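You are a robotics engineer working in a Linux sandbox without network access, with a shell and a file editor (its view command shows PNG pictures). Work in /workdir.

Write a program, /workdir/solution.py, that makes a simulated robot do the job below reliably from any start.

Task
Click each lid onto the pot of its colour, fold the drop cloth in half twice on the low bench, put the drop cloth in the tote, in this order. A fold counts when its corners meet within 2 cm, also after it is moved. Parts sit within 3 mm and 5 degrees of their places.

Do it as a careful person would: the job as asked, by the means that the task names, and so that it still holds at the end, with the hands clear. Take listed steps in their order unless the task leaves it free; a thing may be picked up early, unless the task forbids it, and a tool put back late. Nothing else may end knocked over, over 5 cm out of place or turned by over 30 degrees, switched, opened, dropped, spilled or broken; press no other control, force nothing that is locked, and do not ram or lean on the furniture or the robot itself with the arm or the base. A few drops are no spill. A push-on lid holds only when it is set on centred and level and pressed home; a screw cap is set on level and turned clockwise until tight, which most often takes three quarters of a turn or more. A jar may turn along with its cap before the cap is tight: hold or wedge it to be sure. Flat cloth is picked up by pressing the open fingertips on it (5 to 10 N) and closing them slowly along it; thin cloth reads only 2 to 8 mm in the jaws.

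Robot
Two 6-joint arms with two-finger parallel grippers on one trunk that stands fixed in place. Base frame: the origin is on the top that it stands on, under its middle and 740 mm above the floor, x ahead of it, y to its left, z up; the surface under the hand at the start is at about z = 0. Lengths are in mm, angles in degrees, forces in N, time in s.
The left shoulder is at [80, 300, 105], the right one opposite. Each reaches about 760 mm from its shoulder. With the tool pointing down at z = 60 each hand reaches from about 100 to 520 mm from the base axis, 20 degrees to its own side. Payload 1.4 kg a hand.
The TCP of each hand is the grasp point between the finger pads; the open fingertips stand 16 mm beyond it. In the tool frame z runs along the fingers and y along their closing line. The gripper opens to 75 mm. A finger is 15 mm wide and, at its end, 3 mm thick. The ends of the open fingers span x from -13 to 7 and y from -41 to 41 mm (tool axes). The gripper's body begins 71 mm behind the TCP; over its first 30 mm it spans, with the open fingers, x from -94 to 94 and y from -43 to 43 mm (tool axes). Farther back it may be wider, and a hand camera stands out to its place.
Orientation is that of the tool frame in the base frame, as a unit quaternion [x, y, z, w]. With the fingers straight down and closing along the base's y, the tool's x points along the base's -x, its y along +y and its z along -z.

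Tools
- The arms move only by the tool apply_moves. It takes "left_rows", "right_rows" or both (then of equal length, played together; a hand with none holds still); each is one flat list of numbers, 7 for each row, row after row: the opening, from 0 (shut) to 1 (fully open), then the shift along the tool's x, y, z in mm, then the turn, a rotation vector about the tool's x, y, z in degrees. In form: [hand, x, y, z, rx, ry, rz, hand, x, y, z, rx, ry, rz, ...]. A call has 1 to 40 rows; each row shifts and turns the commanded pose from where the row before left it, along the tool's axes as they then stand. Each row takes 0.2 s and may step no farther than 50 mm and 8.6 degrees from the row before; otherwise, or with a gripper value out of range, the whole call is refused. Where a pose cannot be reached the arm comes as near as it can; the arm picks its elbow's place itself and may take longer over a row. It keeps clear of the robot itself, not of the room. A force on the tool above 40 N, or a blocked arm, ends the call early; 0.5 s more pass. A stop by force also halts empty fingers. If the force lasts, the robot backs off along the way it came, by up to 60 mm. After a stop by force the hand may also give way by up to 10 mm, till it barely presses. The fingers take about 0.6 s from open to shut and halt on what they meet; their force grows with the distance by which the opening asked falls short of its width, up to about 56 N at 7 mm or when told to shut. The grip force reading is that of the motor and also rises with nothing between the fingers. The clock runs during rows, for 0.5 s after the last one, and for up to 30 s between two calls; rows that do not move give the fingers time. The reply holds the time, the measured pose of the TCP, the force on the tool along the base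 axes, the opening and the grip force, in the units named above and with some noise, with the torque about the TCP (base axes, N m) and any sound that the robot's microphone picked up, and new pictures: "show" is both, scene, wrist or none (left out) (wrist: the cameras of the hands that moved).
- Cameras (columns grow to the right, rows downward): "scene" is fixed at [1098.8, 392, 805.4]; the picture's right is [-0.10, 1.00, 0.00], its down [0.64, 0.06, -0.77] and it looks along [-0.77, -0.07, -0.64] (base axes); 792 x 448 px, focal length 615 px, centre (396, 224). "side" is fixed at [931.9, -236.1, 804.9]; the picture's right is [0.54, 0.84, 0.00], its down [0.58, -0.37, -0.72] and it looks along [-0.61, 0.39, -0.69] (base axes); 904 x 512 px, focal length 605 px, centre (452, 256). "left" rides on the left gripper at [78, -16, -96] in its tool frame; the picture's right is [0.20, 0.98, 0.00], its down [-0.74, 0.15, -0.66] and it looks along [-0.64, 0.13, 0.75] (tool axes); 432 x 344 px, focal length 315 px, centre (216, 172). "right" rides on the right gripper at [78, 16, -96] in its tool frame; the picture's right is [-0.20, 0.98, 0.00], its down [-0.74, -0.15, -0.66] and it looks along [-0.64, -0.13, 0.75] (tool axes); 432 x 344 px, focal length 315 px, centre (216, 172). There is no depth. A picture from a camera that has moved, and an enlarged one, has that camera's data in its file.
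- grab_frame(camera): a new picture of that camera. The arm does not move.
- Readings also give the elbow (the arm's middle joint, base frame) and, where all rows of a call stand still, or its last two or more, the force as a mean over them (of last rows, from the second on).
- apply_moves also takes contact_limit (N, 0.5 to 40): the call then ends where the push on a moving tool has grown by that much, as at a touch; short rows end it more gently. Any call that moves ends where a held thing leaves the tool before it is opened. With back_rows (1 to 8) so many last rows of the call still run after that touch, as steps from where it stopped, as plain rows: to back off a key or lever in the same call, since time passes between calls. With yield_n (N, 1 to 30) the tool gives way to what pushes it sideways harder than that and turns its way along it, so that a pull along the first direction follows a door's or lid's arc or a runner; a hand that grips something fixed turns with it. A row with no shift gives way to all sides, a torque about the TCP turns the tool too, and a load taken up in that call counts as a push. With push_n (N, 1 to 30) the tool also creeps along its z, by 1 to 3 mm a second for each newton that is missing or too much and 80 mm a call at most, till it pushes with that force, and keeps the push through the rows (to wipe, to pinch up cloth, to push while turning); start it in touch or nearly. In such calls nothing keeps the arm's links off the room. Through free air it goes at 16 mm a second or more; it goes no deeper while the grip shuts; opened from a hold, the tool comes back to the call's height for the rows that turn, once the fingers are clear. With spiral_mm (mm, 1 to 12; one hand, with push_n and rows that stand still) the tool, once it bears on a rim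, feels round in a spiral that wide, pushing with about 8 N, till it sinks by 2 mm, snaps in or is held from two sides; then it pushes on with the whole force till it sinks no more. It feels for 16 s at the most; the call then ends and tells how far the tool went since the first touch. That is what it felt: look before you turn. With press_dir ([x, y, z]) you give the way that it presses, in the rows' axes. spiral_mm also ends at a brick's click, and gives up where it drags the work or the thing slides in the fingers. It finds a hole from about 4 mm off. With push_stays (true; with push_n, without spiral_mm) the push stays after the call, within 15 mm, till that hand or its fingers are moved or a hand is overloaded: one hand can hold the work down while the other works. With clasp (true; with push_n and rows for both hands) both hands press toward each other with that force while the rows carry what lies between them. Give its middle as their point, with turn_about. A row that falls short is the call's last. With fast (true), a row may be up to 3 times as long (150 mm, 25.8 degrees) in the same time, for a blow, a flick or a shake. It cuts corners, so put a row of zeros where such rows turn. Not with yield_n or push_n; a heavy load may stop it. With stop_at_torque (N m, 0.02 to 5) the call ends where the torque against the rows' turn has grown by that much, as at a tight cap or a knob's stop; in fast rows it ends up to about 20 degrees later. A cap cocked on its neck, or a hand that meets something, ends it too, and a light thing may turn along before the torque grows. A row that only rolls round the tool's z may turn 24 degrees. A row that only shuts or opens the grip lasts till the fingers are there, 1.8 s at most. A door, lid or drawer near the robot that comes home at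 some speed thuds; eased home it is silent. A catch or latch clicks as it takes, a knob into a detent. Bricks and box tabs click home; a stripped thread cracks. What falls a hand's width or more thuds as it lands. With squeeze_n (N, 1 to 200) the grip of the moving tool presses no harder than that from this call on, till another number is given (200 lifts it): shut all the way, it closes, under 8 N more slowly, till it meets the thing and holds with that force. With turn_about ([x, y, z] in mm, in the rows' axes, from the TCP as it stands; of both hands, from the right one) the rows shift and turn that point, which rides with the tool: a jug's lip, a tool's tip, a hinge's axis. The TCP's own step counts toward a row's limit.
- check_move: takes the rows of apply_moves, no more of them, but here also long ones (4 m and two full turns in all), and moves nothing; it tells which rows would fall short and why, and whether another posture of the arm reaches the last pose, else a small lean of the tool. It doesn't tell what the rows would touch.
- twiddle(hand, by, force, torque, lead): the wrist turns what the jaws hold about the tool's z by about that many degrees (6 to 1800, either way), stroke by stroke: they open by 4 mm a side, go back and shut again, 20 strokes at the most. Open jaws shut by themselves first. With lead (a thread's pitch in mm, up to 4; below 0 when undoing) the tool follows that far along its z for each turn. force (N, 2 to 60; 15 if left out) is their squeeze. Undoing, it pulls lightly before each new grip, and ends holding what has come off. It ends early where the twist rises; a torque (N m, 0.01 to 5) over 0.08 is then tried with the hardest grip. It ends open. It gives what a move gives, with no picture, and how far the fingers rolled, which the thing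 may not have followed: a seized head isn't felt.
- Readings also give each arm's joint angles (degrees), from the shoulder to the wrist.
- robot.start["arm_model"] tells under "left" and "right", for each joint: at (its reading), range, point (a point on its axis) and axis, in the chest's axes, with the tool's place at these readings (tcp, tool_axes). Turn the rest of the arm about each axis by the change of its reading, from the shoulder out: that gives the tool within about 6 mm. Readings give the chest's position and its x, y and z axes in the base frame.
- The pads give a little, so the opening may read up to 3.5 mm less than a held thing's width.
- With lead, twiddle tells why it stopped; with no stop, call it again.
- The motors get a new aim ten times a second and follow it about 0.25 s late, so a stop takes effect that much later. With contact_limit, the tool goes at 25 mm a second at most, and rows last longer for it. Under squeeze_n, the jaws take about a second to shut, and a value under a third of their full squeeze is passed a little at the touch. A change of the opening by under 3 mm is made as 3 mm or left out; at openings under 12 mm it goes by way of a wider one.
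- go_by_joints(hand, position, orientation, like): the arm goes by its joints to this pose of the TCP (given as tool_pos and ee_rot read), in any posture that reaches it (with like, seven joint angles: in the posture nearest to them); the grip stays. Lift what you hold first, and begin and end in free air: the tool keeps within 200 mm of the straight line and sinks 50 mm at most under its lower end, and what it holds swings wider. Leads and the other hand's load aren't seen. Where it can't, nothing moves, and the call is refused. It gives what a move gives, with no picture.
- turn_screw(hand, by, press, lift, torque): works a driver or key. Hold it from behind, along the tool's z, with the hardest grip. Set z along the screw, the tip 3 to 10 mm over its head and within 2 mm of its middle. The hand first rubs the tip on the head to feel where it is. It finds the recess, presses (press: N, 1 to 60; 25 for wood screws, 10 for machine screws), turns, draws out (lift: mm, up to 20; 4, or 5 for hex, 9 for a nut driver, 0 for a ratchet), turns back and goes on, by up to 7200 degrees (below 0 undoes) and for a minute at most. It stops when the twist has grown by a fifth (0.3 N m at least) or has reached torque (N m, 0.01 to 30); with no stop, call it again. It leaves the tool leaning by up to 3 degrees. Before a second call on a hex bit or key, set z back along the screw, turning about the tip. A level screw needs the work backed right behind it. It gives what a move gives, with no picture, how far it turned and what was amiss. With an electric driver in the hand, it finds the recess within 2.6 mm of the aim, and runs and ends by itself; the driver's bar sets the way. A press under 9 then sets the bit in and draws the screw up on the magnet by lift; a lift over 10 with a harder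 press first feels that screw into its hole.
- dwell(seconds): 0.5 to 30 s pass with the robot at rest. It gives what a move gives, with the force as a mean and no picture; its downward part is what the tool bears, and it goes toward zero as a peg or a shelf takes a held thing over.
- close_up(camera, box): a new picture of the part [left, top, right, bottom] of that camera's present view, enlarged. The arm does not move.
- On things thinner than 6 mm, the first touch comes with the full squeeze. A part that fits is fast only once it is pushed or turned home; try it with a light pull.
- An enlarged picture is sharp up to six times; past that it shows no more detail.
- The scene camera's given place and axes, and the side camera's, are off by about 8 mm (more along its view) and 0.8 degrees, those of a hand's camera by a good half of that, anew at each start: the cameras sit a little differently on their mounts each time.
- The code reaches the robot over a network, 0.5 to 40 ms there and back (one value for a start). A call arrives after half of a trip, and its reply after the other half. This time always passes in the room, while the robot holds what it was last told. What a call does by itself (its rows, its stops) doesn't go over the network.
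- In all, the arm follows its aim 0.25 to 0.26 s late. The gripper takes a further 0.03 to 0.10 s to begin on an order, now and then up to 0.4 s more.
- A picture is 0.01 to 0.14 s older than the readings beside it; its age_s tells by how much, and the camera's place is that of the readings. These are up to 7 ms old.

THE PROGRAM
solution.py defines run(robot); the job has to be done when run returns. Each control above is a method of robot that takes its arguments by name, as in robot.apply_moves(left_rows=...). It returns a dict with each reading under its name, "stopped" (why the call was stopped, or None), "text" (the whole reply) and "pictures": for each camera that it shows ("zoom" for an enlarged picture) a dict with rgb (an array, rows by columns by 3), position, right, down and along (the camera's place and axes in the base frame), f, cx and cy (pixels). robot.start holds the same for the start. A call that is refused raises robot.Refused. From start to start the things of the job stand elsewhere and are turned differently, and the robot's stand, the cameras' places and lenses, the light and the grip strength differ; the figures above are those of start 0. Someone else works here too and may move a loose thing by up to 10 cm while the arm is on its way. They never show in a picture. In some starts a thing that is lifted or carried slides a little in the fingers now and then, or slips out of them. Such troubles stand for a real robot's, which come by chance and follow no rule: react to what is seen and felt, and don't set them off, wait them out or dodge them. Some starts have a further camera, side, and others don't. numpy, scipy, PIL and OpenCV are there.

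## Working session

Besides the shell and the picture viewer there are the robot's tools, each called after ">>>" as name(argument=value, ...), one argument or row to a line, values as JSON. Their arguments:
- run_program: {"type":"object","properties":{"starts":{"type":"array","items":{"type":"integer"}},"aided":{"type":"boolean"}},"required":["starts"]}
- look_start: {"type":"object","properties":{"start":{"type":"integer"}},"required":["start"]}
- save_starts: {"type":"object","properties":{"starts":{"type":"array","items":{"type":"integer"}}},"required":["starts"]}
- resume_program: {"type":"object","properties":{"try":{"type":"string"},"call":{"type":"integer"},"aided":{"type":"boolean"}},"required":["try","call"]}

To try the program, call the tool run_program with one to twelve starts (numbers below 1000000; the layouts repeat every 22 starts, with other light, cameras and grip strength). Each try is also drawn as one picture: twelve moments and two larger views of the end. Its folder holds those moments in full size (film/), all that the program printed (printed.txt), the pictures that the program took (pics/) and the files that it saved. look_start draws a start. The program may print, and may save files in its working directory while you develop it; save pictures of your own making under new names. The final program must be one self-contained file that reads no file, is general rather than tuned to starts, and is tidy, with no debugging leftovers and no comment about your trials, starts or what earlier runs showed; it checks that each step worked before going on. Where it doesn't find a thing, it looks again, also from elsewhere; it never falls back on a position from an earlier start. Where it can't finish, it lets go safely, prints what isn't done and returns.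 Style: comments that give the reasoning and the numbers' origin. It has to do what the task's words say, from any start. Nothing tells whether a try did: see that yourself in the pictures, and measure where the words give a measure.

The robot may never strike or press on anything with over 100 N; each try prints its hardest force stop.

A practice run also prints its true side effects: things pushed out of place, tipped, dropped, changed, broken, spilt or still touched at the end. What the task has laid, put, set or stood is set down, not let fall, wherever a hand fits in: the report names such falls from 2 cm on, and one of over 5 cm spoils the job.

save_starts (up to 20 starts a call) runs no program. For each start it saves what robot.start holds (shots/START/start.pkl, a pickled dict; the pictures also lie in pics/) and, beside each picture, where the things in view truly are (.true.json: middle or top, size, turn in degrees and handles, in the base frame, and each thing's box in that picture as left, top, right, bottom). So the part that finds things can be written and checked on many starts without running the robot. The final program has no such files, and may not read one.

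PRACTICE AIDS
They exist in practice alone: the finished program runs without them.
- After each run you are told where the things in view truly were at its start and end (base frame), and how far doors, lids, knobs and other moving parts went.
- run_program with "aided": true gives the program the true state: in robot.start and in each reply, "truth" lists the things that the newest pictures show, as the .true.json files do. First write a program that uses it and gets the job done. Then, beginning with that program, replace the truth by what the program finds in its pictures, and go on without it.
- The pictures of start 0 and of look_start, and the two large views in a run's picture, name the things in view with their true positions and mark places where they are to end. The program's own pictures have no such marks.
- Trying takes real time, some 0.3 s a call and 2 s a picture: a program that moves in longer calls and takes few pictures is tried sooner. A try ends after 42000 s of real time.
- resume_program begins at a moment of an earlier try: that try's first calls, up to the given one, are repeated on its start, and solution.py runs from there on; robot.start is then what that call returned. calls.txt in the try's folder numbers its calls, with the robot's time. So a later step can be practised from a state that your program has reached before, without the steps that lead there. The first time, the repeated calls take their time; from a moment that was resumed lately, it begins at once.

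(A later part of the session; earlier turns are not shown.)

View /workdir/view/a.png

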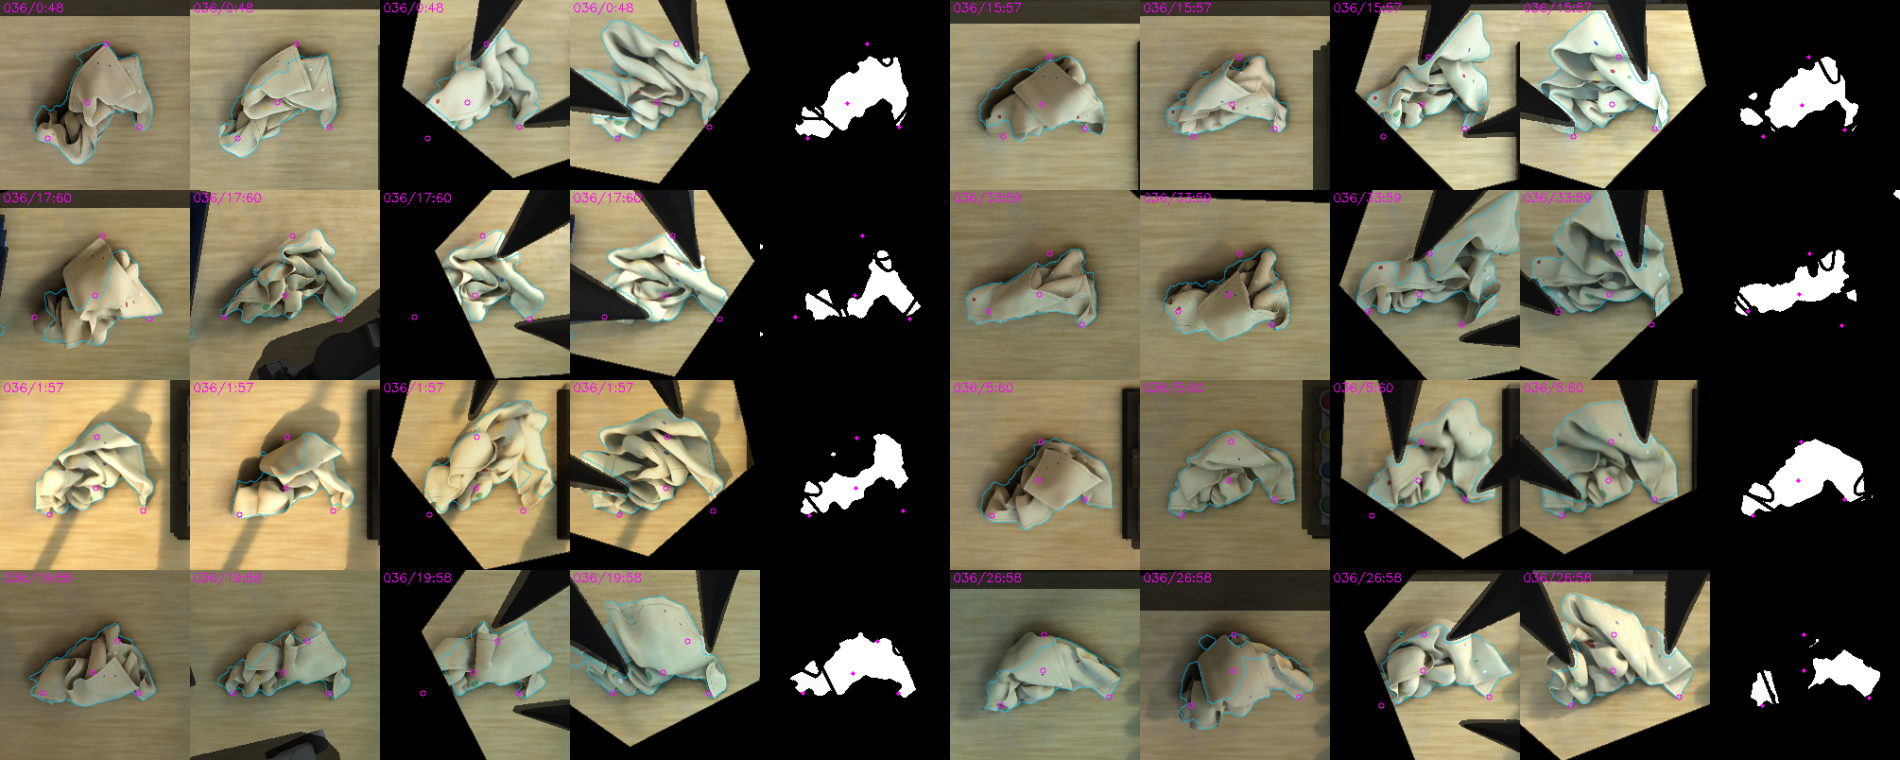

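```bash
cd /workdir && python3 - <<'EOF'
from sub import *
sub('src/a_core.py','from scipy.ndimage import map_coordinates','from scipy.ndimage import binary_fill_holes, map_coordinates')
sub('src/a_core.py','from scipy.optimize import linear_sum_assignment\n','')
sub('src/b_motion.py','def send(self, aims, grips=None):','def send(self, aims, grips=None, **options):')
sub('src/b_motion.py','''                for arm in rows}))''','''                for arm in rows}, **options))''')
between('src/g_chart.py','def cloth_places','@@@','') if False else None
s=open('src/g_chart.py').read();s=s[:s.index('def cloth_places')].rstrip()+'''

    def disc(self, radius):
        return cv2.getStructuringElement(cv2.MORPH_ELLIPSE, (2 * round(radius / self.step) + 1,) * 2)

    def silhouette(self):
        """Where crumpled cloth hides the wood, and where that can be told. Its shaded sides
        are not pale, but sharp edges enclose them. The wood's grain runs along y."""
        smooth = cv2.GaussianBlur(self.pale, (0, 0), 1.5 / self.step)
        slope_x, slope_y = np.gradient(smooth, self.step)
        slope = np.hypot(0.5 * slope_x, slope_y)
        sure = cv2.erode(self.seen.astype(np.uint8), self.disc(5)) > 0
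        grain = np.median(slope[sure]) if sure.any() else 0
        mask = sure & ((slope > max(0.012, 5 * grain)) | (smooth > 0.13))
        mask = cv2.morphologyEx(mask.astype(np.uint8), cv2.MORPH_CLOSE, self.disc(6))
        mask = cv2.erode(binary_fill_holes(mask).astype(np.uint8), self.disc(2))
        return cv2.morphologyEx(mask, cv2.MORPH_OPEN, self.disc(4)), sure


def cloth_places(charts):
    """The largest patch that most of these charts show as cloth. What stands high above the
    bench falls on other places in each view, and is voted out."""
    masks, sure = np.array([chart.silhouette() for chart in charts]).swapaxes(0, 1)
    cloth = (masks & sure).sum(0) > 0.6 * sure.sum(0)
    labels = cv2.connectedComponents(cv2.dilate(cloth.astype(np.uint8), charts[0].disc(8)))[1]
    largest = np.bincount(labels[cloth], minlength=1).argmax()
    return charts[0].places[cloth & (labels == largest)]
'''
open('src/g_chart.py','w').write(s)
between('src/f_hands.py','        # Small steps near the end','        self.bear(arm, 0 * UP, rest, 2)','''        # Under squeeze_n the jaws shut slowly, and then keep squeezing as the cloth gives.
        # Rows that stand quite still would each wait for the fingers.
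        stir = np.outer(np.arange(8) % 2, np.eye(6)[5]) * 0.3 * DEG
        if not self.send({arm: arm.aim + stir}, {arm: np.zeros(8)}, squeeze_n=50):
            self.bear(arm, -force * UP, rest)
            self.send({arm: [arm.aim] * 2}, squeeze_n=50)
''')
sub('src/f_hands.py','''        q, cost = q[0][rows, best], cost[rows, best]
        cost += shortfall(self.clearance(arm, q, opening, touch=30), 25, 4) / 3
        if single:
            cost += shortfall(self.gap_between(arm, q), 30, 5) / 3
''','''        q, cost = q[:, rows, best], cost[rows, best]
        cost += shortfall(self.clearance(arm, q[0], opening, touch=30), 25, 4) / 3
        if single:
            cost += shortfall(self.gap_between(arm, q).min(0), 35, 8) / 3
''')
sub('src/f_hands.py','''        old, arm.wish = arm.wish,''','''        # The wrist cannot hold the hand up right in front of its own foot.
        out = (tips - arm.base) * [1, 1, 0]
        tips = tips + unit(out) * np.maximum(np.minimum(215, 120 + tips[:, 2] / 2) - norm(out), 0)[:, None]
        old, arm.wish = arm.wish,''')
sub('src/f_hands.py',"shortfall(norm((tips - arm.base)[:, :2]), 260, 170) / 20)","shortfall(norm((tips - arm.base)[:, :2]), 270, 205) / 20)")
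between('src/h_spread.py','    def pinch(self','    def let_go','''    def pinch(self, arm, corner, layers=1, **options):
        """Scoops a corner up: the fingertips stand on the bench to both sides of it. The less
        is known of the corner, the more is taken."""
        inset, opening = (15, 48) if corner.flat and layers == 1 else (20, 60)
        place = corner.place + inset * along(corner.inward)
        tool = self.plan_touch(arm, place, corner.inward, opening=opening, **options)
        self.set_jaws({arm: opening}, 2)
        self.travel(arm, arm.for_tip(place + 42 * UP, tool))
        chart = self.chart(self.hand_shot(arm), corner.place, 80, 0.75)
        seen = [c for c in chart.corners(corner.place, 30, corner.inward, 40 * DEG)
                if c.flat or c.square and layers > 1]
        seen = seen[0] if seen else self.find_end(chart, corner.place, corner.inward, 30)
        note('pinch', arm.name, corner, '->', seen, 'yaw', yaw_of(tool) / DEG, 'lean', np.arccos(-tool[2, 2]) / DEG)
        if not seen:
            raise Trouble("the cloth is not where it was")
        if seen.square or not corner.square:
            corner = seen
        if corner.flat and layers == 1:
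            inset = 15
        self.squeeze_on(arm, corner.place + inset * along(corner.inward), tool)
        arm.hold = Hold(arm, corner)
        if arm.opening < 0.7:  # empty jaws read 0, a single layer 1.5 mm or more
            self.let_go([arm])
            raise Trouble("the fingers missed the cloth")

''')
between('src/h_spread.py','    def find_heap','    def find_end','''    def find_heap(self):
        """The places on the bench that the cloth covers."""
        field = square_round(self.middle, 300, 60, 0)
        self.among([Layer(100)], lambda: self.park(field[self.room(field) > 0]))
        shots = self.fixed_shots(box_corners(self.middle + 30 * UP, [300, 400, 30]))
        places = cloth_places([self.chart(shot, self.middle, 440, 3) for shot in shots])
        centre = places.mean(0) if len(places) > 200 else self.middle
        radial = heading(centre - self.near.base)
        self.set_jaws({self.near: JAW})
        shots = self.fixed_shots(box_corners(centre + 30 * UP, [230, 230, 30]))
        shots += [self.look_at(self.near, centre, radial + off * DEG, [Layer(100)], 460)
                  for off in (-60, 60)]
        return cloth_places([self.chart(shot, centre, 230, 2) for shot in shots])

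    def take_from_heap(self):
        """A thin end that sticks out of a heap is likely a single layer near a corner."""
        arm, places = self.near, self.find_heap()
        if len(places) < 500:
            raise Trouble("the cloth is not in sight")
        options = []
        for way in RING[::2]:
            corner = outermost(places, way)
            place = corner.place + 20 * along(corner.inward)
            cost = ((norm(places - corner.place) < 70).sum() / 60
                    - norm(corner.place - places.mean(0)) / 20 + shortfall(self.room(place), 40, 15)
                    + self.strain_at_bench(arm, place, corner.inward, 45, True, 60)[0][0] / 4)
            options.append((cost, corner))
        corner = min(options, key=lambda option: option[0])[1]
        chart = self.chart(self.look_at(arm, corner.place, corner.inward, [Layer(100)], 300),
                           corner.place, 90, 1)
        corner = self.find_end(chart, corner.place, corner.inward, 45) or corner
        self.pinch(arm, corner, spread=45, both_ways=True)

''')
between('src/h_spread.py','    def take_tail','    # -- two hands','''    def take_tail(self, holder, taker, length):
        """Hangs the cloth from one hand and drags its tail onto the bench for the other. Gives
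        about how much cloth is between them."""
        for _ in range(4):
            frame = self.plan_tail(holder, taker, length)
            self.among(self.drapes(100), lambda: self.park(frame(0)[None], [taker]))
            self.carry({holder: [holder.tip + 50 * UP, frame(-70, 0, min(length + 100, 590)),
                                 frame(-70, 0, length + 20)]}, speed=220, rest=3)
            self.carry({holder: [frame(60, 0, length - 45), frame(190, 0, length - 130)]}, speed=130)
            end = self.find_tail(taker, frame)
            # A tail that has not touched the bench shows beyond the hand, or not at all.
            ahead = (end.place - frame(0)) @ along(frame.yaw) if end else 150
            length = np.clip(length - min(ahead, 150), 280, DIAGONAL)
            note('tail', frame(0), end, 'ahead', ahead, 'length', length)
            if ahead < 110:
                try:
                    self.pinch(taker, end, spread=45)
                    return length
                except Trouble as trouble:
                    note('trouble', trouble)
                    continue
        raise Trouble("the cloth's tail is not to be had")

    def find_tail(self, arm, frame):
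        self.set_jaws({arm: JAW})
        end, place = None, frame(0)
        for _ in range(3):
            shot = self.look_at(arm, place, frame.yaw, self.drapes(60), 300)
            end = self.find_end(self.chart(shot, place, 190), place, frame.yaw, 150)
            if not end or not 50 < norm(end.place - place) or (end.place - frame(0)) @ along(frame.yaw) > 150:
                break
            place = end.place
        return end

''')
between('src/h_spread.py','    def stretch','    def take_flap','''    def stretch(self, up, least):
        """Takes the hands apart in the air till the cloth holds them back. Gives their distance."""
        far, near = self.far, self.near
        # Midway between the arms, and far enough ahead for both to be at ease.
        frame = Frames(np.array([340.0, near.side * (250 - least) / 3, 0]), 0.0, near.side)
        self.carry({far: [far.tip + 45 * UP, frame(0, 0, up)],
                    near: [near.tip + 45 * UP, frame(0, least, up)]}, speed=200, rest=1)
        span = norm(near.tip - far.tip)
        while span < DIAGONAL:
            self.carry({near: [near.tip + frame(0, 24) - frame(0)]}, speed=90, rest=1)
            gain, span = norm(near.tip - far.tip) - span, norm(near.tip - far.tip)
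            note('span', span, gain, self.reply['left_force'], self.reply['right_force'])
            if gain < 13:
                break
        return span

    def plan_flaps(self, span):
        """The origin is where the far hand ends."""
        far, near = self.far, self.near

        def lying(f):
            return sum(shortfall(self.room(f(*at)), wanted, least) for at, wanted, least in (
                ((-210, 200), 90, 40), ((-210, 0.63 * span), 40, -20), ((-20, 120), 30, -30),
                ((0, min(span - 40, 400)), 40, 0))) / 8

        def holding(f):
            return sum(self.strain_aloft(arm, f(ahead, across, up))
                       for arm, across in ((far, 0), (near, span))
                       for ahead, up in ((-260, 335), (0, 125)))

        def taking(f):
            return sum(self.strain_at_bench(near, f(*at), f.yaw)[0]
                       for at in ((-190, 220), (-240, 190))) / 2

        return cheapest(self.frames(np.arange(-40, 41, 10)), lying, holding, taking)

''')
between('src/h_spread.py','        far, near, frame = self.far, self.near, self.plan_flaps()','        self.carry({far: [frame(-130','''        far, near = self.far, self.near
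        span = self.stretch(370, np.clip(length - 110, 230, 450))
        frame = self.plan_flaps(span)
        self.carry({far: [frame(-260, 0, 335)], near: [frame(-260, span - 15, 335)]}, speed=200, rest=2)
''')
EOF
cat > src/i_fold.py <<'EOF'


# ----------------------------------------------------------------------------
# Folding: the cloth hangs by one edge, its lower half is dragged onto the bench,
# and the hands come back over it to the lower edge.
# ----------------------------------------------------------------------------

class Folder(Spreader):
    # A frame's origin is the far hand's corner of the open edge; the fold lies ahead.

    def inward(self, arm, frame):
        """The bisector of the open edge's corner on this arm's side."""
        return frame.yaw + (1 if arm is self.far else -1) * frame.side * np.pi / 4

    def plan_fold(self, width, length, next_pinches):
        """next_pinches: (arm, ahead, across, bisector) of what follows the fold."""
        ends = {self.far: 0, self.near: width}

        def lying(f):
            return sum(shortfall(self.room(f(ahead, across)), 50, 5)
                       for ahead in (-10, length / 4, length / 2) for across in (0, width)) / 8

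        def holding(f):
            return sum(self.strain_aloft(arm, f(ahead, across, up)) for arm, across in ends.items()
                       for ahead, up in ((-30, length), (0.63 * length, 0.43 * length)))

        def taking(f):
            cost = sum(self.strain_at_bench(arm, f(ahead, across), self.inward(arm, f) + arm.hold.yaw)[0]
                       for arm, across in ends.items() for ahead in (-10, 30)) / 2
            for arm, ahead, across, inward in next_pinches:
                cost += self.strain_at_bench(arm, f(ahead, across), f.yaw + f.side * inward * DEG,
                                             45, True)[0] / 2
            return cost

        return cheapest(self.frames(np.arange(-50, 51, 10)), lying, holding, taking)

    def carry_edge(self, frame, width, span, stops, **options):
        """Takes the held edge through these places (ahead, up)."""
        ways = {arm: [frame(ahead, (width + side * span) / 2, up) for ahead, up in stops]
                for arm, side in ((self.far, -1), (self.near, 1))}
        self.carry(ways, **options)

    def lay_lower_half(self, frame, width, span, hang):
        wishes = {arm: self.plan_touch(arm, frame(10, across), self.inward(arm, frame) + arm.hold.yaw, alone=True)
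                  for arm, across in ((self.far, 10), (self.near, width - 10))}
        self.carry_edge(frame, width, span, [(-30, hang + 25)], wishes=wishes, speed=180, rest=4)
        self.carry_edge(frame, width, span, [(0.3 * hang, 0.77 * hang), (0.64 * hang, 0.44 * hang)],
                        speed=130)

    def find_lower_corners(self, frame, width, span, hemmed):
        """The hands creep back over the lower edge till their cameras have its corners."""
        found = {}
        for ahead in (25, 0, -25):
            self.carry_edge(frame, width, span, [(ahead, 45)], speed=80)
            for arm, across in ((self.far, 0), (self.near, width)):
                chart = self.chart(self.hand_shot(arm), frame(ahead - 10, across), 90, 0.75)
                corners = chart.corners(frame(0, across), 65, self.inward(arm, frame), 24 * DEG)
                note('lower', arm.name, frame(0, across), corners)
                corners = [c for c in corners if c.flat or c.square and arm not in hemmed]
                if corners:
                    found[arm] = min(corners, key=lambda c: c.place @ along(c.inward))
            if len(found) == 2:
                return found
        raise Trouble("the cloth's lower edge does not lie flat")

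    def fold(self, frame, width, length, hemmed):
        span = width - sum(abs(arm.hold.inset[0]) for arm in self.arms) * 0.707 - 3
        hang = length - 11
        self.lay_lower_half(frame, width, span, hang)
        keep(self, self.fixed_shots()[-1], 'half')
        self.carry_edge(frame, width, span, [(0.5 * hang, 0.47 * hang), (0.32 * hang, 0.37 * hang),
                                             (0.16 * hang, 0.21 * hang)], speed=130)
        lower = self.find_lower_corners(frame, width, span, hemmed)
        tips = {arm: c.place + turn(2, c.inward) @ arm.hold.inset + 4 * UP for arm, c in lower.items()}
        self.carry({arm: [tip + 16 * UP, tip + 5 * UP] for arm, tip in tips.items()}, speed=50, rest=1)
        for arm, tip in tips.items():
            self.settle(arm, tip, 2, 3)
            note('placed', arm.name, arm.tip - tip, 'yaw off', wrap(yaw_of(arm.pose[1]) - lower[arm].inward - arm.hold.yaw) / DEG)
        self.let_go(self.arms)
        return lower
EOF
python3 - <<'EOF'
from sub import *
sub('src/f_hands.py','both_ways=False, opening=50):','both_ways=False, opening=50, alone=False):')
sub('src/f_hands.py','        if single:\n','        if single and not alone:\n')
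EOF
sh mk.sh <<'EOF'
def main(robot):
    m=Folder(robot);m.survey();save(m);far,near=m.far,m.near
    try:
        m.take_from_heap();see(m,'heap')
        L=m.take_tail(near,far,520 if near.opening<3.3 else 380);see(m,'tail %d'%L);save(m,'tail')
        for k in range(3):
            if L<470 or k:
                if near.hold:
                    m.carry({far:[far.tip+50*UP,at_height(far.tip,near.tip[2])]});m.let_go([near])
                L=m.take_tail(far,near,540);see(m,'tail %d'%L)
            ok=m.take_flap(L);see(m,'flap %s'%ok)
            if ok: break
        save(m,'flap')
        span=m.stretch(500,260);see(m,'short %d'%span);save(m,'short')
        f=m.plan_fold(SHORT,LONG,[(near,0,0,45),(far,LONG/2,0,135)])
        m.fold(f,SHORT,LONG,m.arms)
        for a in m.arms: keep(m,m.hand_shot(a))
        see(m,'folded');m.f=f;save(m,'folded')
    except Trouble as t: note('TROUBLE',t);see(m,'end')
EOF
cd dev; cat > t1.py <<'EOF'
from pl import *
class H: yaw=0
for st in (0,1,5,15,17,19,26):
    m=state('036_start%d'%st,lib.Folder);print(st);t=time.time()
    for a in m.arms: a.hold=H
    for f in (lambda:m.plan_flaps(560),lambda:m.plan_flaps(420),lambda:m.plan_fold(330,480,[(m.near,0,0,45),(m.far,240,0,135)]),lambda:m.plan_fold(240,330,[(min(m.arms,key=lambda a:lib.norm(a.base-m.tote.place)),0,240,-45)])):
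        try: f()
        except lib.Trouble as e: print(e)
    print('%.1f s'%(time.time()-t))
EOF
python3 t1.py | paste - - - - - - | cut -c1-260 | sed -E 's/([0-9]\.[0-9])[0-9]+/\1/g'
```

```text
0	frame [450.   7.   0.] 0.0 cost 3.2	frame [470.  27.   0.] -10.0 cost 3.4	frame [210. 167.   0.] -20.0 cost 16.8	frame [250. 167.   0.] -20.0 cost 6.2	3.5 s
1	frame [410. 105.   0.] 10.0 cost 3.0	frame [450. 105.   0.] 20.0 cost 3.2	frame [210. -75.   0.] 40.0 cost 5.2	frame [390. 105.   0.] -40.0 cost 3.8	5.9 s
5	frame [490.  58.   0.] 0.0 cost 3.2	frame [370. 158.   0.] 29.9 cost 3.0	frame [230. -42.   0.] 29.9 cost 5.1	frame [390.  78.   0.] -40.0 cost 4.0	6.0 s
15	frame [450.  21.   0.] 0.0 cost 2.8	frame [490. -39.   0.] -10.0 cost 3.0	frame [170. 161.   0.] -20.0 cost 11.5	frame [270. 161.   0.] -20.0 cost 5.2	3.6 s
17	frame [410. -65.   0.] -10.0 cost 3.0	frame [490.  -5.   0.] -10.0 cost 3.5	frame [170. 155.   0.] -29.9 cost 9.1	frame [250. 135.   0.] -29.9 cost 3.8	2.5 s
19	frame [410. -82.   0.] -10.0 cost 3.0	frame [410. -62.   0.] -20.0 cost 3.2	frame [210.  38.   0.] -20.0 cost 9.0	frame [230. 118.   0.] -40.0 cost 3.6	3.0 s
26	frame [430.   6.   0.] 0.0 cost 3.0	frame [ 390. -134.    0.] -29.9 cost 3.2	frame [190. 126.   0.] -29.9 cost 4.9	frame [210. 126.   0.] -40.0 cost 3.4	4.3 s
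```

```bash
cd /workdir && ls && wc -l src/*.py solution.py && cat exp/_x.py && cat exp/util.py
```

```text
build.py
dev
exp
mk.sh
pics
runs
shots
solution.py
src
start0
sub.py
truth.py
view
   306 src/a_core.py
   262 src/b_motion.py
   382 src/c_sight.py
   383 src/d_survey.py
   248 src/e_lids.py
   186 src/f_hands.py
   169 src/g_chart.py
   276 src/h_spread.py
    80 src/i_fold.py
  2380 solution.py
  4672 total
def V(*a): return np.array(a,float)
def truth_corners(m): return np.array([t for t in m.robot.truth if t['name']=='drop cloth'][0]['own_corners'])
def see(m,text):
    for s in m.fixed_shots()[-1:]: keep(m,s,text)
    t=[t for t in m.robot.truth if t['name']=='drop cloth']
    if not t: note('##',text,'not in view');return
    c=np.array(t[0]['own_corners'])
    note('##',text,'t=%.0f'%m.reply['clock'],c.astype(int).tolist(),'sides',norm(c-np.roll(c,-1,0)),'open',t[0]['lies_open'],[(a.name,int(norm(c-a.tip).argmin()),int(norm(c-a.tip).min()),a.opening,a.squeeze) for a in m.arms if a.hold])
def main(robot):
    m=Folder(robot);m.survey();save(m);far,near=m.far,m.near
    try:
        m.take_from_heap();see(m,'heap')
        L=m.take_tail(near,far,520 if near.opening<3.3 else 380);see(m,'tail %d'%L);save(m,'tail')
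        for k in range(3):
            if L<470 or k:
                if near.hold:
                    m.carry({far:[far.tip+50*UP,at_height(far.tip,near.tip[2])]});m.let_go([near])
                L=m.take_tail(far,near,540);see(m,'tail %d'%L)
            ok=m.take_flap(L);see(m,'flap %s'%ok)
            if ok: break
        save(m,'flap')
        span=m.stretch(500,260);see(m,'short %d'%span);save(m,'short')
        f=m.plan_fold(SHORT,LONG,[(near,0,0,45),(far,LONG/2,0,135)])
        m.fold(f,SHORT,LONG,m.arms)
        for a in m.arms: keep(m,m.hand_shot(a))
        see(m,'folded');m.f=f;save(m,'folded')
    except Trouble as t: note('TROUBLE',t);see(m,'end')
def V(*a): return np.array(a,float)
def truth_corners(m): return np.array([t for t in m.robot.truth if t['name']=='drop cloth'][0]['own_corners'])
def see(m,text):
    for s in m.fixed_shots()[-1:]: keep(m,s,text)
    t=[t for t in m.robot.truth if t['name']=='drop cloth']
    if not t: note('##',text,'not in view');return
    c=np.array(t[0]['own_corners'])
    note('##',text,'t=%.0f'%m.reply['clock'],c.astype(int).tolist(),'sides',norm(c-np.roll(c,-1,0)),'open',t[0]['lies_open'],[(a.name,int(norm(c-a.tip).argmin()),int(norm(c-a.tip).min()),a.opening,a.squeeze) for a in m.arms if a.hold])
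```

```bash
cd /workdir && cat src/f_hands.py src/h_spread.py
```

```text
# ----------------------------------------------------------------------------
# Handling cloth: where the fingertips go matters, the hand's attitude less
# ----------------------------------------------------------------------------

def posture(arm, tip, wish, seed, rounds=4):
    """Joint angles near the seed that bring the fingertips there, with the tool's axes as
    near to the wish as the joints' ranges let them be."""
    q = seed.copy()
    low, high = arm.true_angles(arm.low + 9 * DEG), arm.true_angles(arm.high - 9 * DEG)
    high[2] = 45 * DEG  # bent further, the elbow brings the hand too near the arm's foot
    for _ in range(rounds):
        points, axes, tool = arm.chain(q)
        at = points[6] + tool @ TIP
        excess = np.clip(q, low, high) - q
        # Weights in mm per radian: attitude, joint ends, size of the step.
        slopes = np.vstack([np.cross(axes, at - points[:6]).T, 8 * axes.T,
                            np.diag(40.0 * (excess != 0)), 6 * np.eye(6)])
        misfit = np.r_[tip - at, 8 * to_rotvec(wish @ tool.T), 40 * excess, np.zeros(6)]
        step = np.linalg.lstsq(slopes, misfit, rcond=None)[0]
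        q += step / max(1, np.abs(step).max() / (4 * DEG))
    return q


def through(stops, count):
    """So many points on each leg of the way through these stops."""
    return np.vstack([np.linspace(a, b, count + 1)[1:] for a, b in zip(stops, stops[1:])])


def yaw_of(tool):
    """The yaw of tool_axes."""
    return heading(tool[..., 1]) - np.pi / 2


def shortfall(value, wanted, least):
    """A cost that grows as a value falls below what is wanted; endless below the least."""
    return np.where(value < least, np.inf, np.maximum(wanted - value, 0))


class Layer:
    """Cloth that lies anywhere on the bench up to this height."""

    def __init__(self, height):
        self.height = height

    def distance(self, points):
        return points[..., 2] - self.height


class Drape:
    """Cloth that hangs from a hand."""

    def __init__(self, tip):
        self.tip = tip

    def distance(self, points):
        return post_distance(points, self.tip, 45, self.tip[2] - 20)


class Hands(LidFitter):
    # -- planning -------------------------------------------------------------

    def room(self, points):
        """How far these places lie from all that stands on the bench, and from its front edge."""
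        points = at_height(points, 0)
        # The board is 310 by 170 mm, and the bench goes on for 80 mm beyond its end.
        middle, yaw = self.board_pose
        gaps = [box_distance(points, middle, yaw, [155, 85, 999]),
                middle[0] + 230 - points[..., 0], points[..., 0] + 60, norm(points) - 60]
        gaps += [box_distance(points, at_height(arm.base, 0), 0, [45, 105, 999])
                 for arm in self.arms]
        gaps += [norm(points - at_height(lid.place, 0)) - Lid.RADIUS for lid in self.lids.values()]
        if self.tote:
            gaps.append(box_distance(points, self.tote.place, heading(self.tote.axes[:, 0]),
                                     np.r_[Tote.HALF, 999]))
        return np.min(gaps, 0)

    def strain_aloft(self, arm, tips):
        """The cost of holding the fingertips at these places (N, 3) in the air."""
        leans = np.arange(0, 121, 12)
        tools = tool_axes(heading(tips - arm.base)[:, None] + 0 * leans, leans * DEG)
        q = arm.for_tip(tips[:, None], tools)
        cost = shortfall(arm.room_in_joints(q) / DEG, 20, 8) / 2 + leans / 60
        q = q[np.arange(len(q)), cost.argmin(1)]
        return (cost.min(1) + shortfall(self.clearance(arm, q, 0), 45, 15) / 10
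                + shortfall(norm((tips - arm.base)[:, :2]), 270, 205) / 20)

    def strain_at_bench(self, arm, places, yaws, spread=30, both_ways=False, opening=50, alone=False):
        """For each place the cost and the tool axes of the easiest way to touch it, facing
        within so many degrees of its yaw (or, both ways, of the opposite one)."""
        places, yaws = np.atleast_2d(places), np.atleast_1d(yaws)
        single = len(places) == 1
        off, back, lean = grid(np.arange(-spread, spread + 1, 5 if single else 15),
                               np.arange(1 + both_ways), np.arange(-20, 41, 5 if single else 10))
        tools = tool_axes(yaws[:, None] + (off + 180 * back) * DEG, lean * DEG + 0 * yaws[:, None])
        q = np.array([arm.for_tip(places[:, None] + up * UP, tools) for up in (0, 45)])
        cost = shortfall(arm.room_in_joints(q).min(0) / DEG, 14, 4)
        cost += np.abs(lean - 8) / 8 + np.abs(off) / 5 + 4 * back
        rows, best = np.arange(len(places))[:, None], np.argsort(cost)[:, :150 if single else 5]
        q, cost = q[:, rows, best], cost[rows, best]
        cost += shortfall(self.clearance(arm, q[0], opening, touch=30), 25, 4) / 3
        if single and not alone:
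            cost += shortfall(self.gap_between(arm, q).min(0), 35, 8) / 3
        return cost.min(1), tools[rows[:, 0], best[rows[:, 0], cost.argmin(1)]]

    def plan_touch(self, arm, place, yaw, **options):
        cost, tools = self.strain_at_bench(arm, place, yaw, **options)
        if np.isinf(cost[0]):
            raise Trouble(f"the cloth lies out of the {arm.name} hand's reach")
        return tools[0]

    # -- moving ---------------------------------------------------------------

    def tip_path(self, arm, tips, wish=None):
        """A joint path along these fingertip places. The attitude goes over to a new wish,
        and as the hand rises to fingers that point outward, which reach highest."""
        # The wrist cannot hold the hand up right in front of its own foot.
        out = (tips - arm.base) * [1, 1, 0]
        tips = tips + unit(out) * np.maximum(np.minimum(215, 120 + tips[:, 2] / 2) - norm(out), 0)[:, None]
        old, arm.wish = arm.wish, arm.wish if wish is None else wish
        lows = pose_line((UP, old), (UP, arm.wish), len(tips) + 1)[1][1:]
        highs = tool_axes(heading(tips - arm.base), 70 * DEG + 0 * tips[:, 2])
        share = np.clip((tips[:, 2:] - 130) / 380, 0, 1)
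        path = [arm.q]
        for tip, axes in zip(tips, lows @ from_rotvec(to_rotvec(lows.swapaxes(1, 2) @ highs) * share)):
            path.append(posture(arm, tip, axes, path[-1]))
        place, tool = arm.forward(np.array(path[1:]))
        if norm(place + tool @ TIP - tips).max() > 15:
            raise Trouble(f"the {arm.name} arm cannot reach")

    def carry(self, ways, wishes=None, speed=150.0, rest=0):
        """Moves these arms' fingertips together through their stops."""
        paths = {arm: self.tip_path(arm, through([arm.tip, *stops], max(4, 48 // len(stops))),
                                    (wishes or {}).get(arm)) for arm, stops in ways.items()}
        arm = next(iter(paths))
        note('carry', {a.name: ways[a][-1] for a in ways}, 'gap', self.gap_between(arm, paths[arm], paths.get(self.other(arm))).min(), 'clear', [int(self.clearance(a, paths[a], touch=60).min()) for a in paths])
        if not self.follow(paths, speed, rest):
            raise Trouble(f"the cloth was not carried through: {self.reply['stopped']}")

    def among(self, cloth, move):
        """Makes a free move that also keeps off the cloth."""
        things, self.things = self.things, self.things + cloth
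        try:
            return move()
        finally:
            self.things = things

    def look_at(self, arm, target, yaw, cloth, distance=270):
        """A picture of a place from about that far, as steep as can be, facing about this way."""
        off, lean, far = grid(np.arange(-90, 91, 15), np.arange(-25, 46, 10),
                              np.arange(220, 461, 40))
        tools, mount = tool_axes(yaw + off * DEG, lean * DEG), self.mounts[arm]
        sight = tools @ (mount.ray(mount.size * [0.5, 0.28]) @ mount.tool)
        q = arm.inverse(target - far[:, None] * sight - tools @ mount.mount[0], tools)
        cost = np.abs(off) / 12 + np.abs(far - distance) / 30 + 12 * (1 + sight[:, 2])
        cost += shortfall(arm.room_in_joints(q) / DEG, 12, 4)

        def go():
            free = np.flatnonzero(self.is_free(arm, q, 20))
            for k in free[np.argsort(cost[free])][:8]:
                path = self.route(arm, q[k])
                if path is not None and self.follow({arm: path}, 260):
                    return self.hand_shot(arm)
            raise Trouble(f"the {arm.name} hand's camera cannot get at the cloth")

        return self.among(cloth, go)

    def squeeze_on(self, arm, place, tool, force=7.0):
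        """From just above: presses the open fingertips on the cloth and shuts them slowly."""
        self.straight(arm, place + 7 * UP - tool @ TIP, tool, speed=50, rest=1)
        self.settle(arm, place + 6 * UP, 3, 3)
        self.dip(arm, arm.tip[2] - place[2])
        rest = arm.aim
        self.bear(arm, -force * UP, rest)
        note('pressed', arm.tip - place, self.reply[arm.name + '_force'], 'level', np.arcsin(arm.pose[1][2, 1]) / DEG)
        # Under squeeze_n the jaws shut slowly, and then keep squeezing as the cloth gives.
        # Rows that stand quite still would each wait for the fingers.
        stir = np.outer(np.arange(8) % 2, np.eye(6)[5]) * 0.3 * DEG
        if not self.send({arm: arm.aim + stir}, {arm: np.zeros(8)}, squeeze_n=50):
            self.bear(arm, -force * UP, rest)
            self.send({arm: [arm.aim] * 2}, squeeze_n=50)
        self.bear(arm, 0 * UP, rest, 2)
        arm.wish = tool
        note('shut', arm.tip - place, arm.opening, arm.squeeze)


# ----------------------------------------------------------------------------
# Spreading the crumpled cloth: getting the two corners of a short edge in hand
# ----------------------------------------------------------------------------

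LONG, SHORT = 480.0, 330.0  # the cloth's sides
DIAGONAL = np.hypot(LONG, SHORT)


class Hold:
    """How a hand has pinched a corner, relative to the corner's bisector."""

    def __init__(self, arm, corner):
        self.neat = corner.flat
        self.inset = (arm.tip - corner.place) @ turn(2, corner.inward) * [1, 1, 0]
        self.yaw = wrap(yaw_of(arm.pose[1]) - corner.inward)


class Frames:
    """Places on the bench with a way ahead; across runs from the far arm's side to the near
    arm's. Indexing picks some of them."""

    def __init__(self, origin, yaw, side):
        self.origin, self.yaw, self.side = origin, yaw, side

    def __getitem__(self, index):
        return Frames(self.origin[index], self.yaw[index], self.side)

    def __call__(self, ahead, across=0.0, up=0.0):
        return (self.origin + ahead * along(self.yaw)
                + across * self.side * along(self.yaw + np.pi / 2) + up * UP)


def cheapest(frames, *stages):
    """The frame with the least sum of three costs. Each stage thins out the field for the
    next, dearer one."""
    total = np.zeros(len(frames.yaw))
    for stage, most in zip(stages, (None, 1000, 1)):
        total = total + stage(frames)
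        best = np.argsort(total)[:np.isfinite(total).sum()][:most]
        if not len(best):
            raise Trouble("the arms find no room for the cloth")
        frames, total = frames[best], total[best]
    note('frame', frames.origin[0], frames.yaw[0] / DEG, 'cost', total[0])
    return frames[0]


def outermost(places, way):
    """The tip of a patch of cloth in this direction, taken as a corner."""
    tip = places[(places @ way).argmax()]
    near = places[norm(places - tip) < 35]
    corner = Corner(tip, heading(unit(near.mean(0) - tip) - 0.4 * way))
    return corner


class Spreader(Hands):
    # The cloth is worked on between board and tote. The arm next to that place is called the
    # near one; the far one only just gets there.
    @cached_property
    def middle(self):
        if not self.tote:
            raise Trouble("the tote is not in sight")
        return at_height((self.board + self.tote.place) / 2, 0)

    @cached_property
    def near(self):
        return min(self.arms, key=lambda arm: norm(arm.base - self.middle))

    @property
    def far(self):
        return self.other(self.near)

    def frames(self, yaws):
        x, y, yaw = grid(np.arange(130, 620, 20.0), self.middle[1] + np.arange(-400, 401, 20),
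                         yaws * DEG)
        return Frames(np.c_[x, y, 0 * x], yaw, self.near.side)

    def chart(self, shot, centre, half=150, step=1.25):
        keep(self, shot)
        return Chart(shot, at_height(centre, 0), half, self.room, step)

    def drapes(self, height):
        return [Layer(height)] + [Drape(arm.tip) for arm in self.arms if arm.hold]

    # -- taking hold and letting go -------------------------------------------

    def pinch(self, arm, corner, layers=1, **options):
        """Scoops a corner up: the fingertips stand on the bench to both sides of it. The less
        is known of the corner, the more is taken."""
        inset, opening = (15, 48) if corner.flat and layers == 1 else (20, 60)
        place = corner.place + inset * along(corner.inward)
        tool = self.plan_touch(arm, place, corner.inward, opening=opening, **options)
        self.set_jaws({arm: opening}, 2)
        self.travel(arm, arm.for_tip(place + 42 * UP, tool))
        chart = self.chart(self.hand_shot(arm), corner.place, 80, 0.75)
        seen = [c for c in chart.corners(corner.place, 30, corner.inward, 40 * DEG)
                if c.flat or c.square and layers > 1]
        seen = seen[0] if seen else self.find_end(chart, corner.place, corner.inward, 30)
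        note('pinch', arm.name, corner, '->', seen, 'yaw', yaw_of(tool) / DEG, 'lean', np.arccos(-tool[2, 2]) / DEG)
        if not seen:
            raise Trouble("the cloth is not where it was")
        if seen.square or not corner.square:
            corner = seen
        if corner.flat and layers == 1:
            inset = 15
        self.squeeze_on(arm, corner.place + inset * along(corner.inward), tool)
        arm.hold = Hold(arm, corner)
        if arm.opening < 0.7:  # empty jaws read 0, a single layer 1.5 mm or more
            self.let_go([arm])
            raise Trouble("the fingers missed the cloth")

    def let_go(self, arms):
        self.set_jaws({arm: 45 for arm in arms})
        for arm in arms:
            arm.hold = None
        self.carry({arm: [arm.tip + 15 * UP, at_height(arm.tip, max(arm.tip[2] + 20, 110))]
                    for arm in arms}, speed=120)

    # -- the heap -------------------------------------------------------------

    def find_heap(self):
        """The places on the bench that the cloth covers."""
        field = square_round(self.middle, 300, 60, 0)
        self.among([Layer(100)], lambda: self.park(field[self.room(field) > 0]))
        shots = self.fixed_shots(box_corners(self.middle + 30 * UP, [300, 400, 30]))
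        places = cloth_places([self.chart(shot, self.middle, 440, 3) for shot in shots])
        centre = places.mean(0) if len(places) > 200 else self.middle
        radial = heading(centre - self.near.base)
        self.set_jaws({self.near: JAW})
        shots = self.fixed_shots(box_corners(centre + 30 * UP, [230, 230, 30]))
        shots += [self.look_at(self.near, centre, radial + off * DEG, [Layer(100)], 460)
                  for off in (-60, 60)]
        return cloth_places([self.chart(shot, centre, 230, 2) for shot in shots])

    def take_from_heap(self):
        """A thin end that sticks out of a heap is likely a single layer near a corner."""
        arm, places = self.near, self.find_heap()
        if len(places) < 500:
            raise Trouble("the cloth is not in sight")
        options = []
        for way in RING[::2]:
            corner = outermost(places, way)
            place = corner.place + 20 * along(corner.inward)
            cost = ((norm(places - corner.place) < 70).sum() / 60
                    - norm(corner.place - places.mean(0)) / 20 + shortfall(self.room(place), 40, 15)
                    + self.strain_at_bench(arm, place, corner.inward, 45, True, 60)[0][0] / 4)
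            options.append((cost, corner))
        corner = min(options, key=lambda option: option[0])[1]
        chart = self.chart(self.look_at(arm, corner.place, corner.inward, [Layer(100)], 300),
                           corner.place, 90, 1)
        corner = self.find_end(chart, corner.place, corner.inward, 45) or corner
        self.pinch(arm, corner, spread=45, both_ways=True)

    def find_end(self, chart, near, inward, reach):
        """The cloth's end that points against this heading: a flat corner, or just its tip."""
        places = cloth_places([chart])
        places = places[norm(places - near) < reach + 35]
        if len(places) * chart.step ** 2 < 300:
            return None
        tip = outermost(places, -along(inward))
        flat = [c for c in chart.corners(tip.place, 45, inward, 72 * DEG) if c.flat]
        return flat[0] if flat else tip

    # -- the tail: the lowest point of hanging cloth is a corner ---------------

    def plan_tail(self, holder, taker, length):
        def lying(f):
            return sum(shortfall(self.room(f(ahead)), 80, least) for ahead, least
                       in ((-60, 10), (0, 45), (120, -40))) / 10

        def holding(f):
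            return (self.strain_aloft(holder, f(-70, 0, length + 20))
                    + self.strain_aloft(holder, f(190, 0, length - 130))
                    + np.abs(wrap(f.yaw - heading(f(0) - taker.base))) / (15 * DEG)
                    + shortfall(-norm(f(0) - at_height(taker.base, 0)), -480, -580) / 10)

        def taking(f):
            return sum(self.strain_at_bench(taker, f(ahead), f.yaw)[0] for ahead in (-30, 60)) / 2

        return cheapest(self.frames(np.arange(-90, 91, 15)), lying, holding, taking)

    def take_tail(self, holder, taker, length):
        """Hangs the cloth from one hand and drags its tail onto the bench for the other. Gives
        about how much cloth is between them."""
        for _ in range(4):
            frame = self.plan_tail(holder, taker, length)
            self.among(self.drapes(100), lambda: self.park(frame(0)[None], [taker]))
            self.carry({holder: [holder.tip + 50 * UP, frame(-70, 0, min(length + 100, 590)),
                                 frame(-70, 0, length + 20)]}, speed=220, rest=3)
            self.carry({holder: [frame(60, 0, length - 45), frame(190, 0, length - 130)]}, speed=130)
            end = self.find_tail(taker, frame)
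            # A tail that has not touched the bench shows beyond the hand, or not at all.
            ahead = (end.place - frame(0)) @ along(frame.yaw) if end else 150
            length = np.clip(length - min(ahead, 150), 280, DIAGONAL)
            note('tail', frame(0), end, 'ahead', ahead, 'length', length)
            if ahead < 110:
                try:
                    self.pinch(taker, end, spread=45)
                    return length
                except Trouble as trouble:
                    note('trouble', trouble)
                    continue
        raise Trouble("the cloth's tail is not to be had")

    def find_tail(self, arm, frame):
        self.set_jaws({arm: JAW})
        end, place = None, frame(0)
        for _ in range(3):
            shot = self.look_at(arm, place, frame.yaw, self.drapes(60), 300)
            end = self.find_end(self.chart(shot, place, 190), place, frame.yaw, 150)
            if not end or not 50 < norm(end.place - place) or (end.place - frame(0)) @ along(frame.yaw) > 150:
                break
            place = end.place
        return end

    # -- two hands ------------------------------------------------------------

    def stretch(self, up, least):
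        """Takes the hands apart in the air till the cloth holds them back. Gives their distance."""
        far, near = self.far, self.near
        # Midway between the arms, and far enough ahead for both to be at ease.
        frame = Frames(np.array([340.0, near.side * (250 - least) / 3, 0]), 0.0, near.side)
        self.carry({far: [far.tip + 45 * UP, frame(0, 0, up)],
                    near: [near.tip + 45 * UP, frame(0, least, up)]}, speed=200, rest=1)
        span = norm(near.tip - far.tip)
        while span < DIAGONAL:
            self.carry({near: [near.tip + frame(0, 24) - frame(0)]}, speed=90, rest=1)
            gain, span = norm(near.tip - far.tip) - span, norm(near.tip - far.tip)
            note('span', span, gain, self.reply['left_force'], self.reply['right_force'])
            if gain < 13:
                break
        return span

    def plan_flaps(self, span):
        """The origin is where the far hand ends."""
        far, near = self.far, self.near

        def lying(f):
            return sum(shortfall(self.room(f(*at)), wanted, least) for at, wanted, least in (
                ((-210, 200), 90, 40), ((-210, 0.63 * span), 40, -20), ((-20, 120), 30, -30),
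                ((0, min(span - 40, 400)), 40, 0))) / 8

        def holding(f):
            return sum(self.strain_aloft(arm, f(ahead, across, up))
                       for arm, across in ((far, 0), (near, span))
                       for ahead, up in ((-260, 335), (0, 125)))

        def taking(f):
            return sum(self.strain_at_bench(near, f(*at), f.yaw)[0]
                       for at in ((-190, 220), (-240, 190))) / 2

        return cheapest(self.frames(np.arange(-40, 41, 10)), lying, holding, taking)

    def take_flap(self, length):
        """Stretched between two distant places, the cloth hangs in flaps, which lie down flat
        when dragged. The near hand lets go and takes the corner next to the far hand's."""
        far, near = self.far, self.near
        span = self.stretch(370, np.clip(length - 110, 230, 450))
        frame = self.plan_flaps(span)
        self.carry({far: [frame(-260, 0, 335)], near: [frame(-260, span - 15, 335)]}, speed=200, rest=2)
        self.carry({far: [frame(-130, 0, 240), frame(0, 0, 125)],
                    near: [frame(-130, span - 15, 240), frame(0, span - 15, 125)]}, speed=130)
        keep(self, self.fixed_shots()[-1], 'flaps')
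        self.carry({near: [frame(0, min(span - 40, 400), 100), frame(0, min(span - 40, 390), 50)]})
        self.let_go([near])
        self.set_jaws({near: JAW})
        for place in (frame(-200, 210), frame(-240, 110)):
            chart = self.chart(self.look_at(near, place, frame.yaw, self.drapes(70), 300), place)
            corners = chart.corners(place, 130, frame.yaw, 64 * DEG)
            note('flaps', place, [(c, int(norm(c.place - far.tip))) for c in corners])
            for corner in corners:
                if corner.flat and SHORT - 80 < norm(corner.place - far.tip) < SHORT + 15:
                    self.pinch(near, corner, both_ways=True)
                    return True
        return False
```

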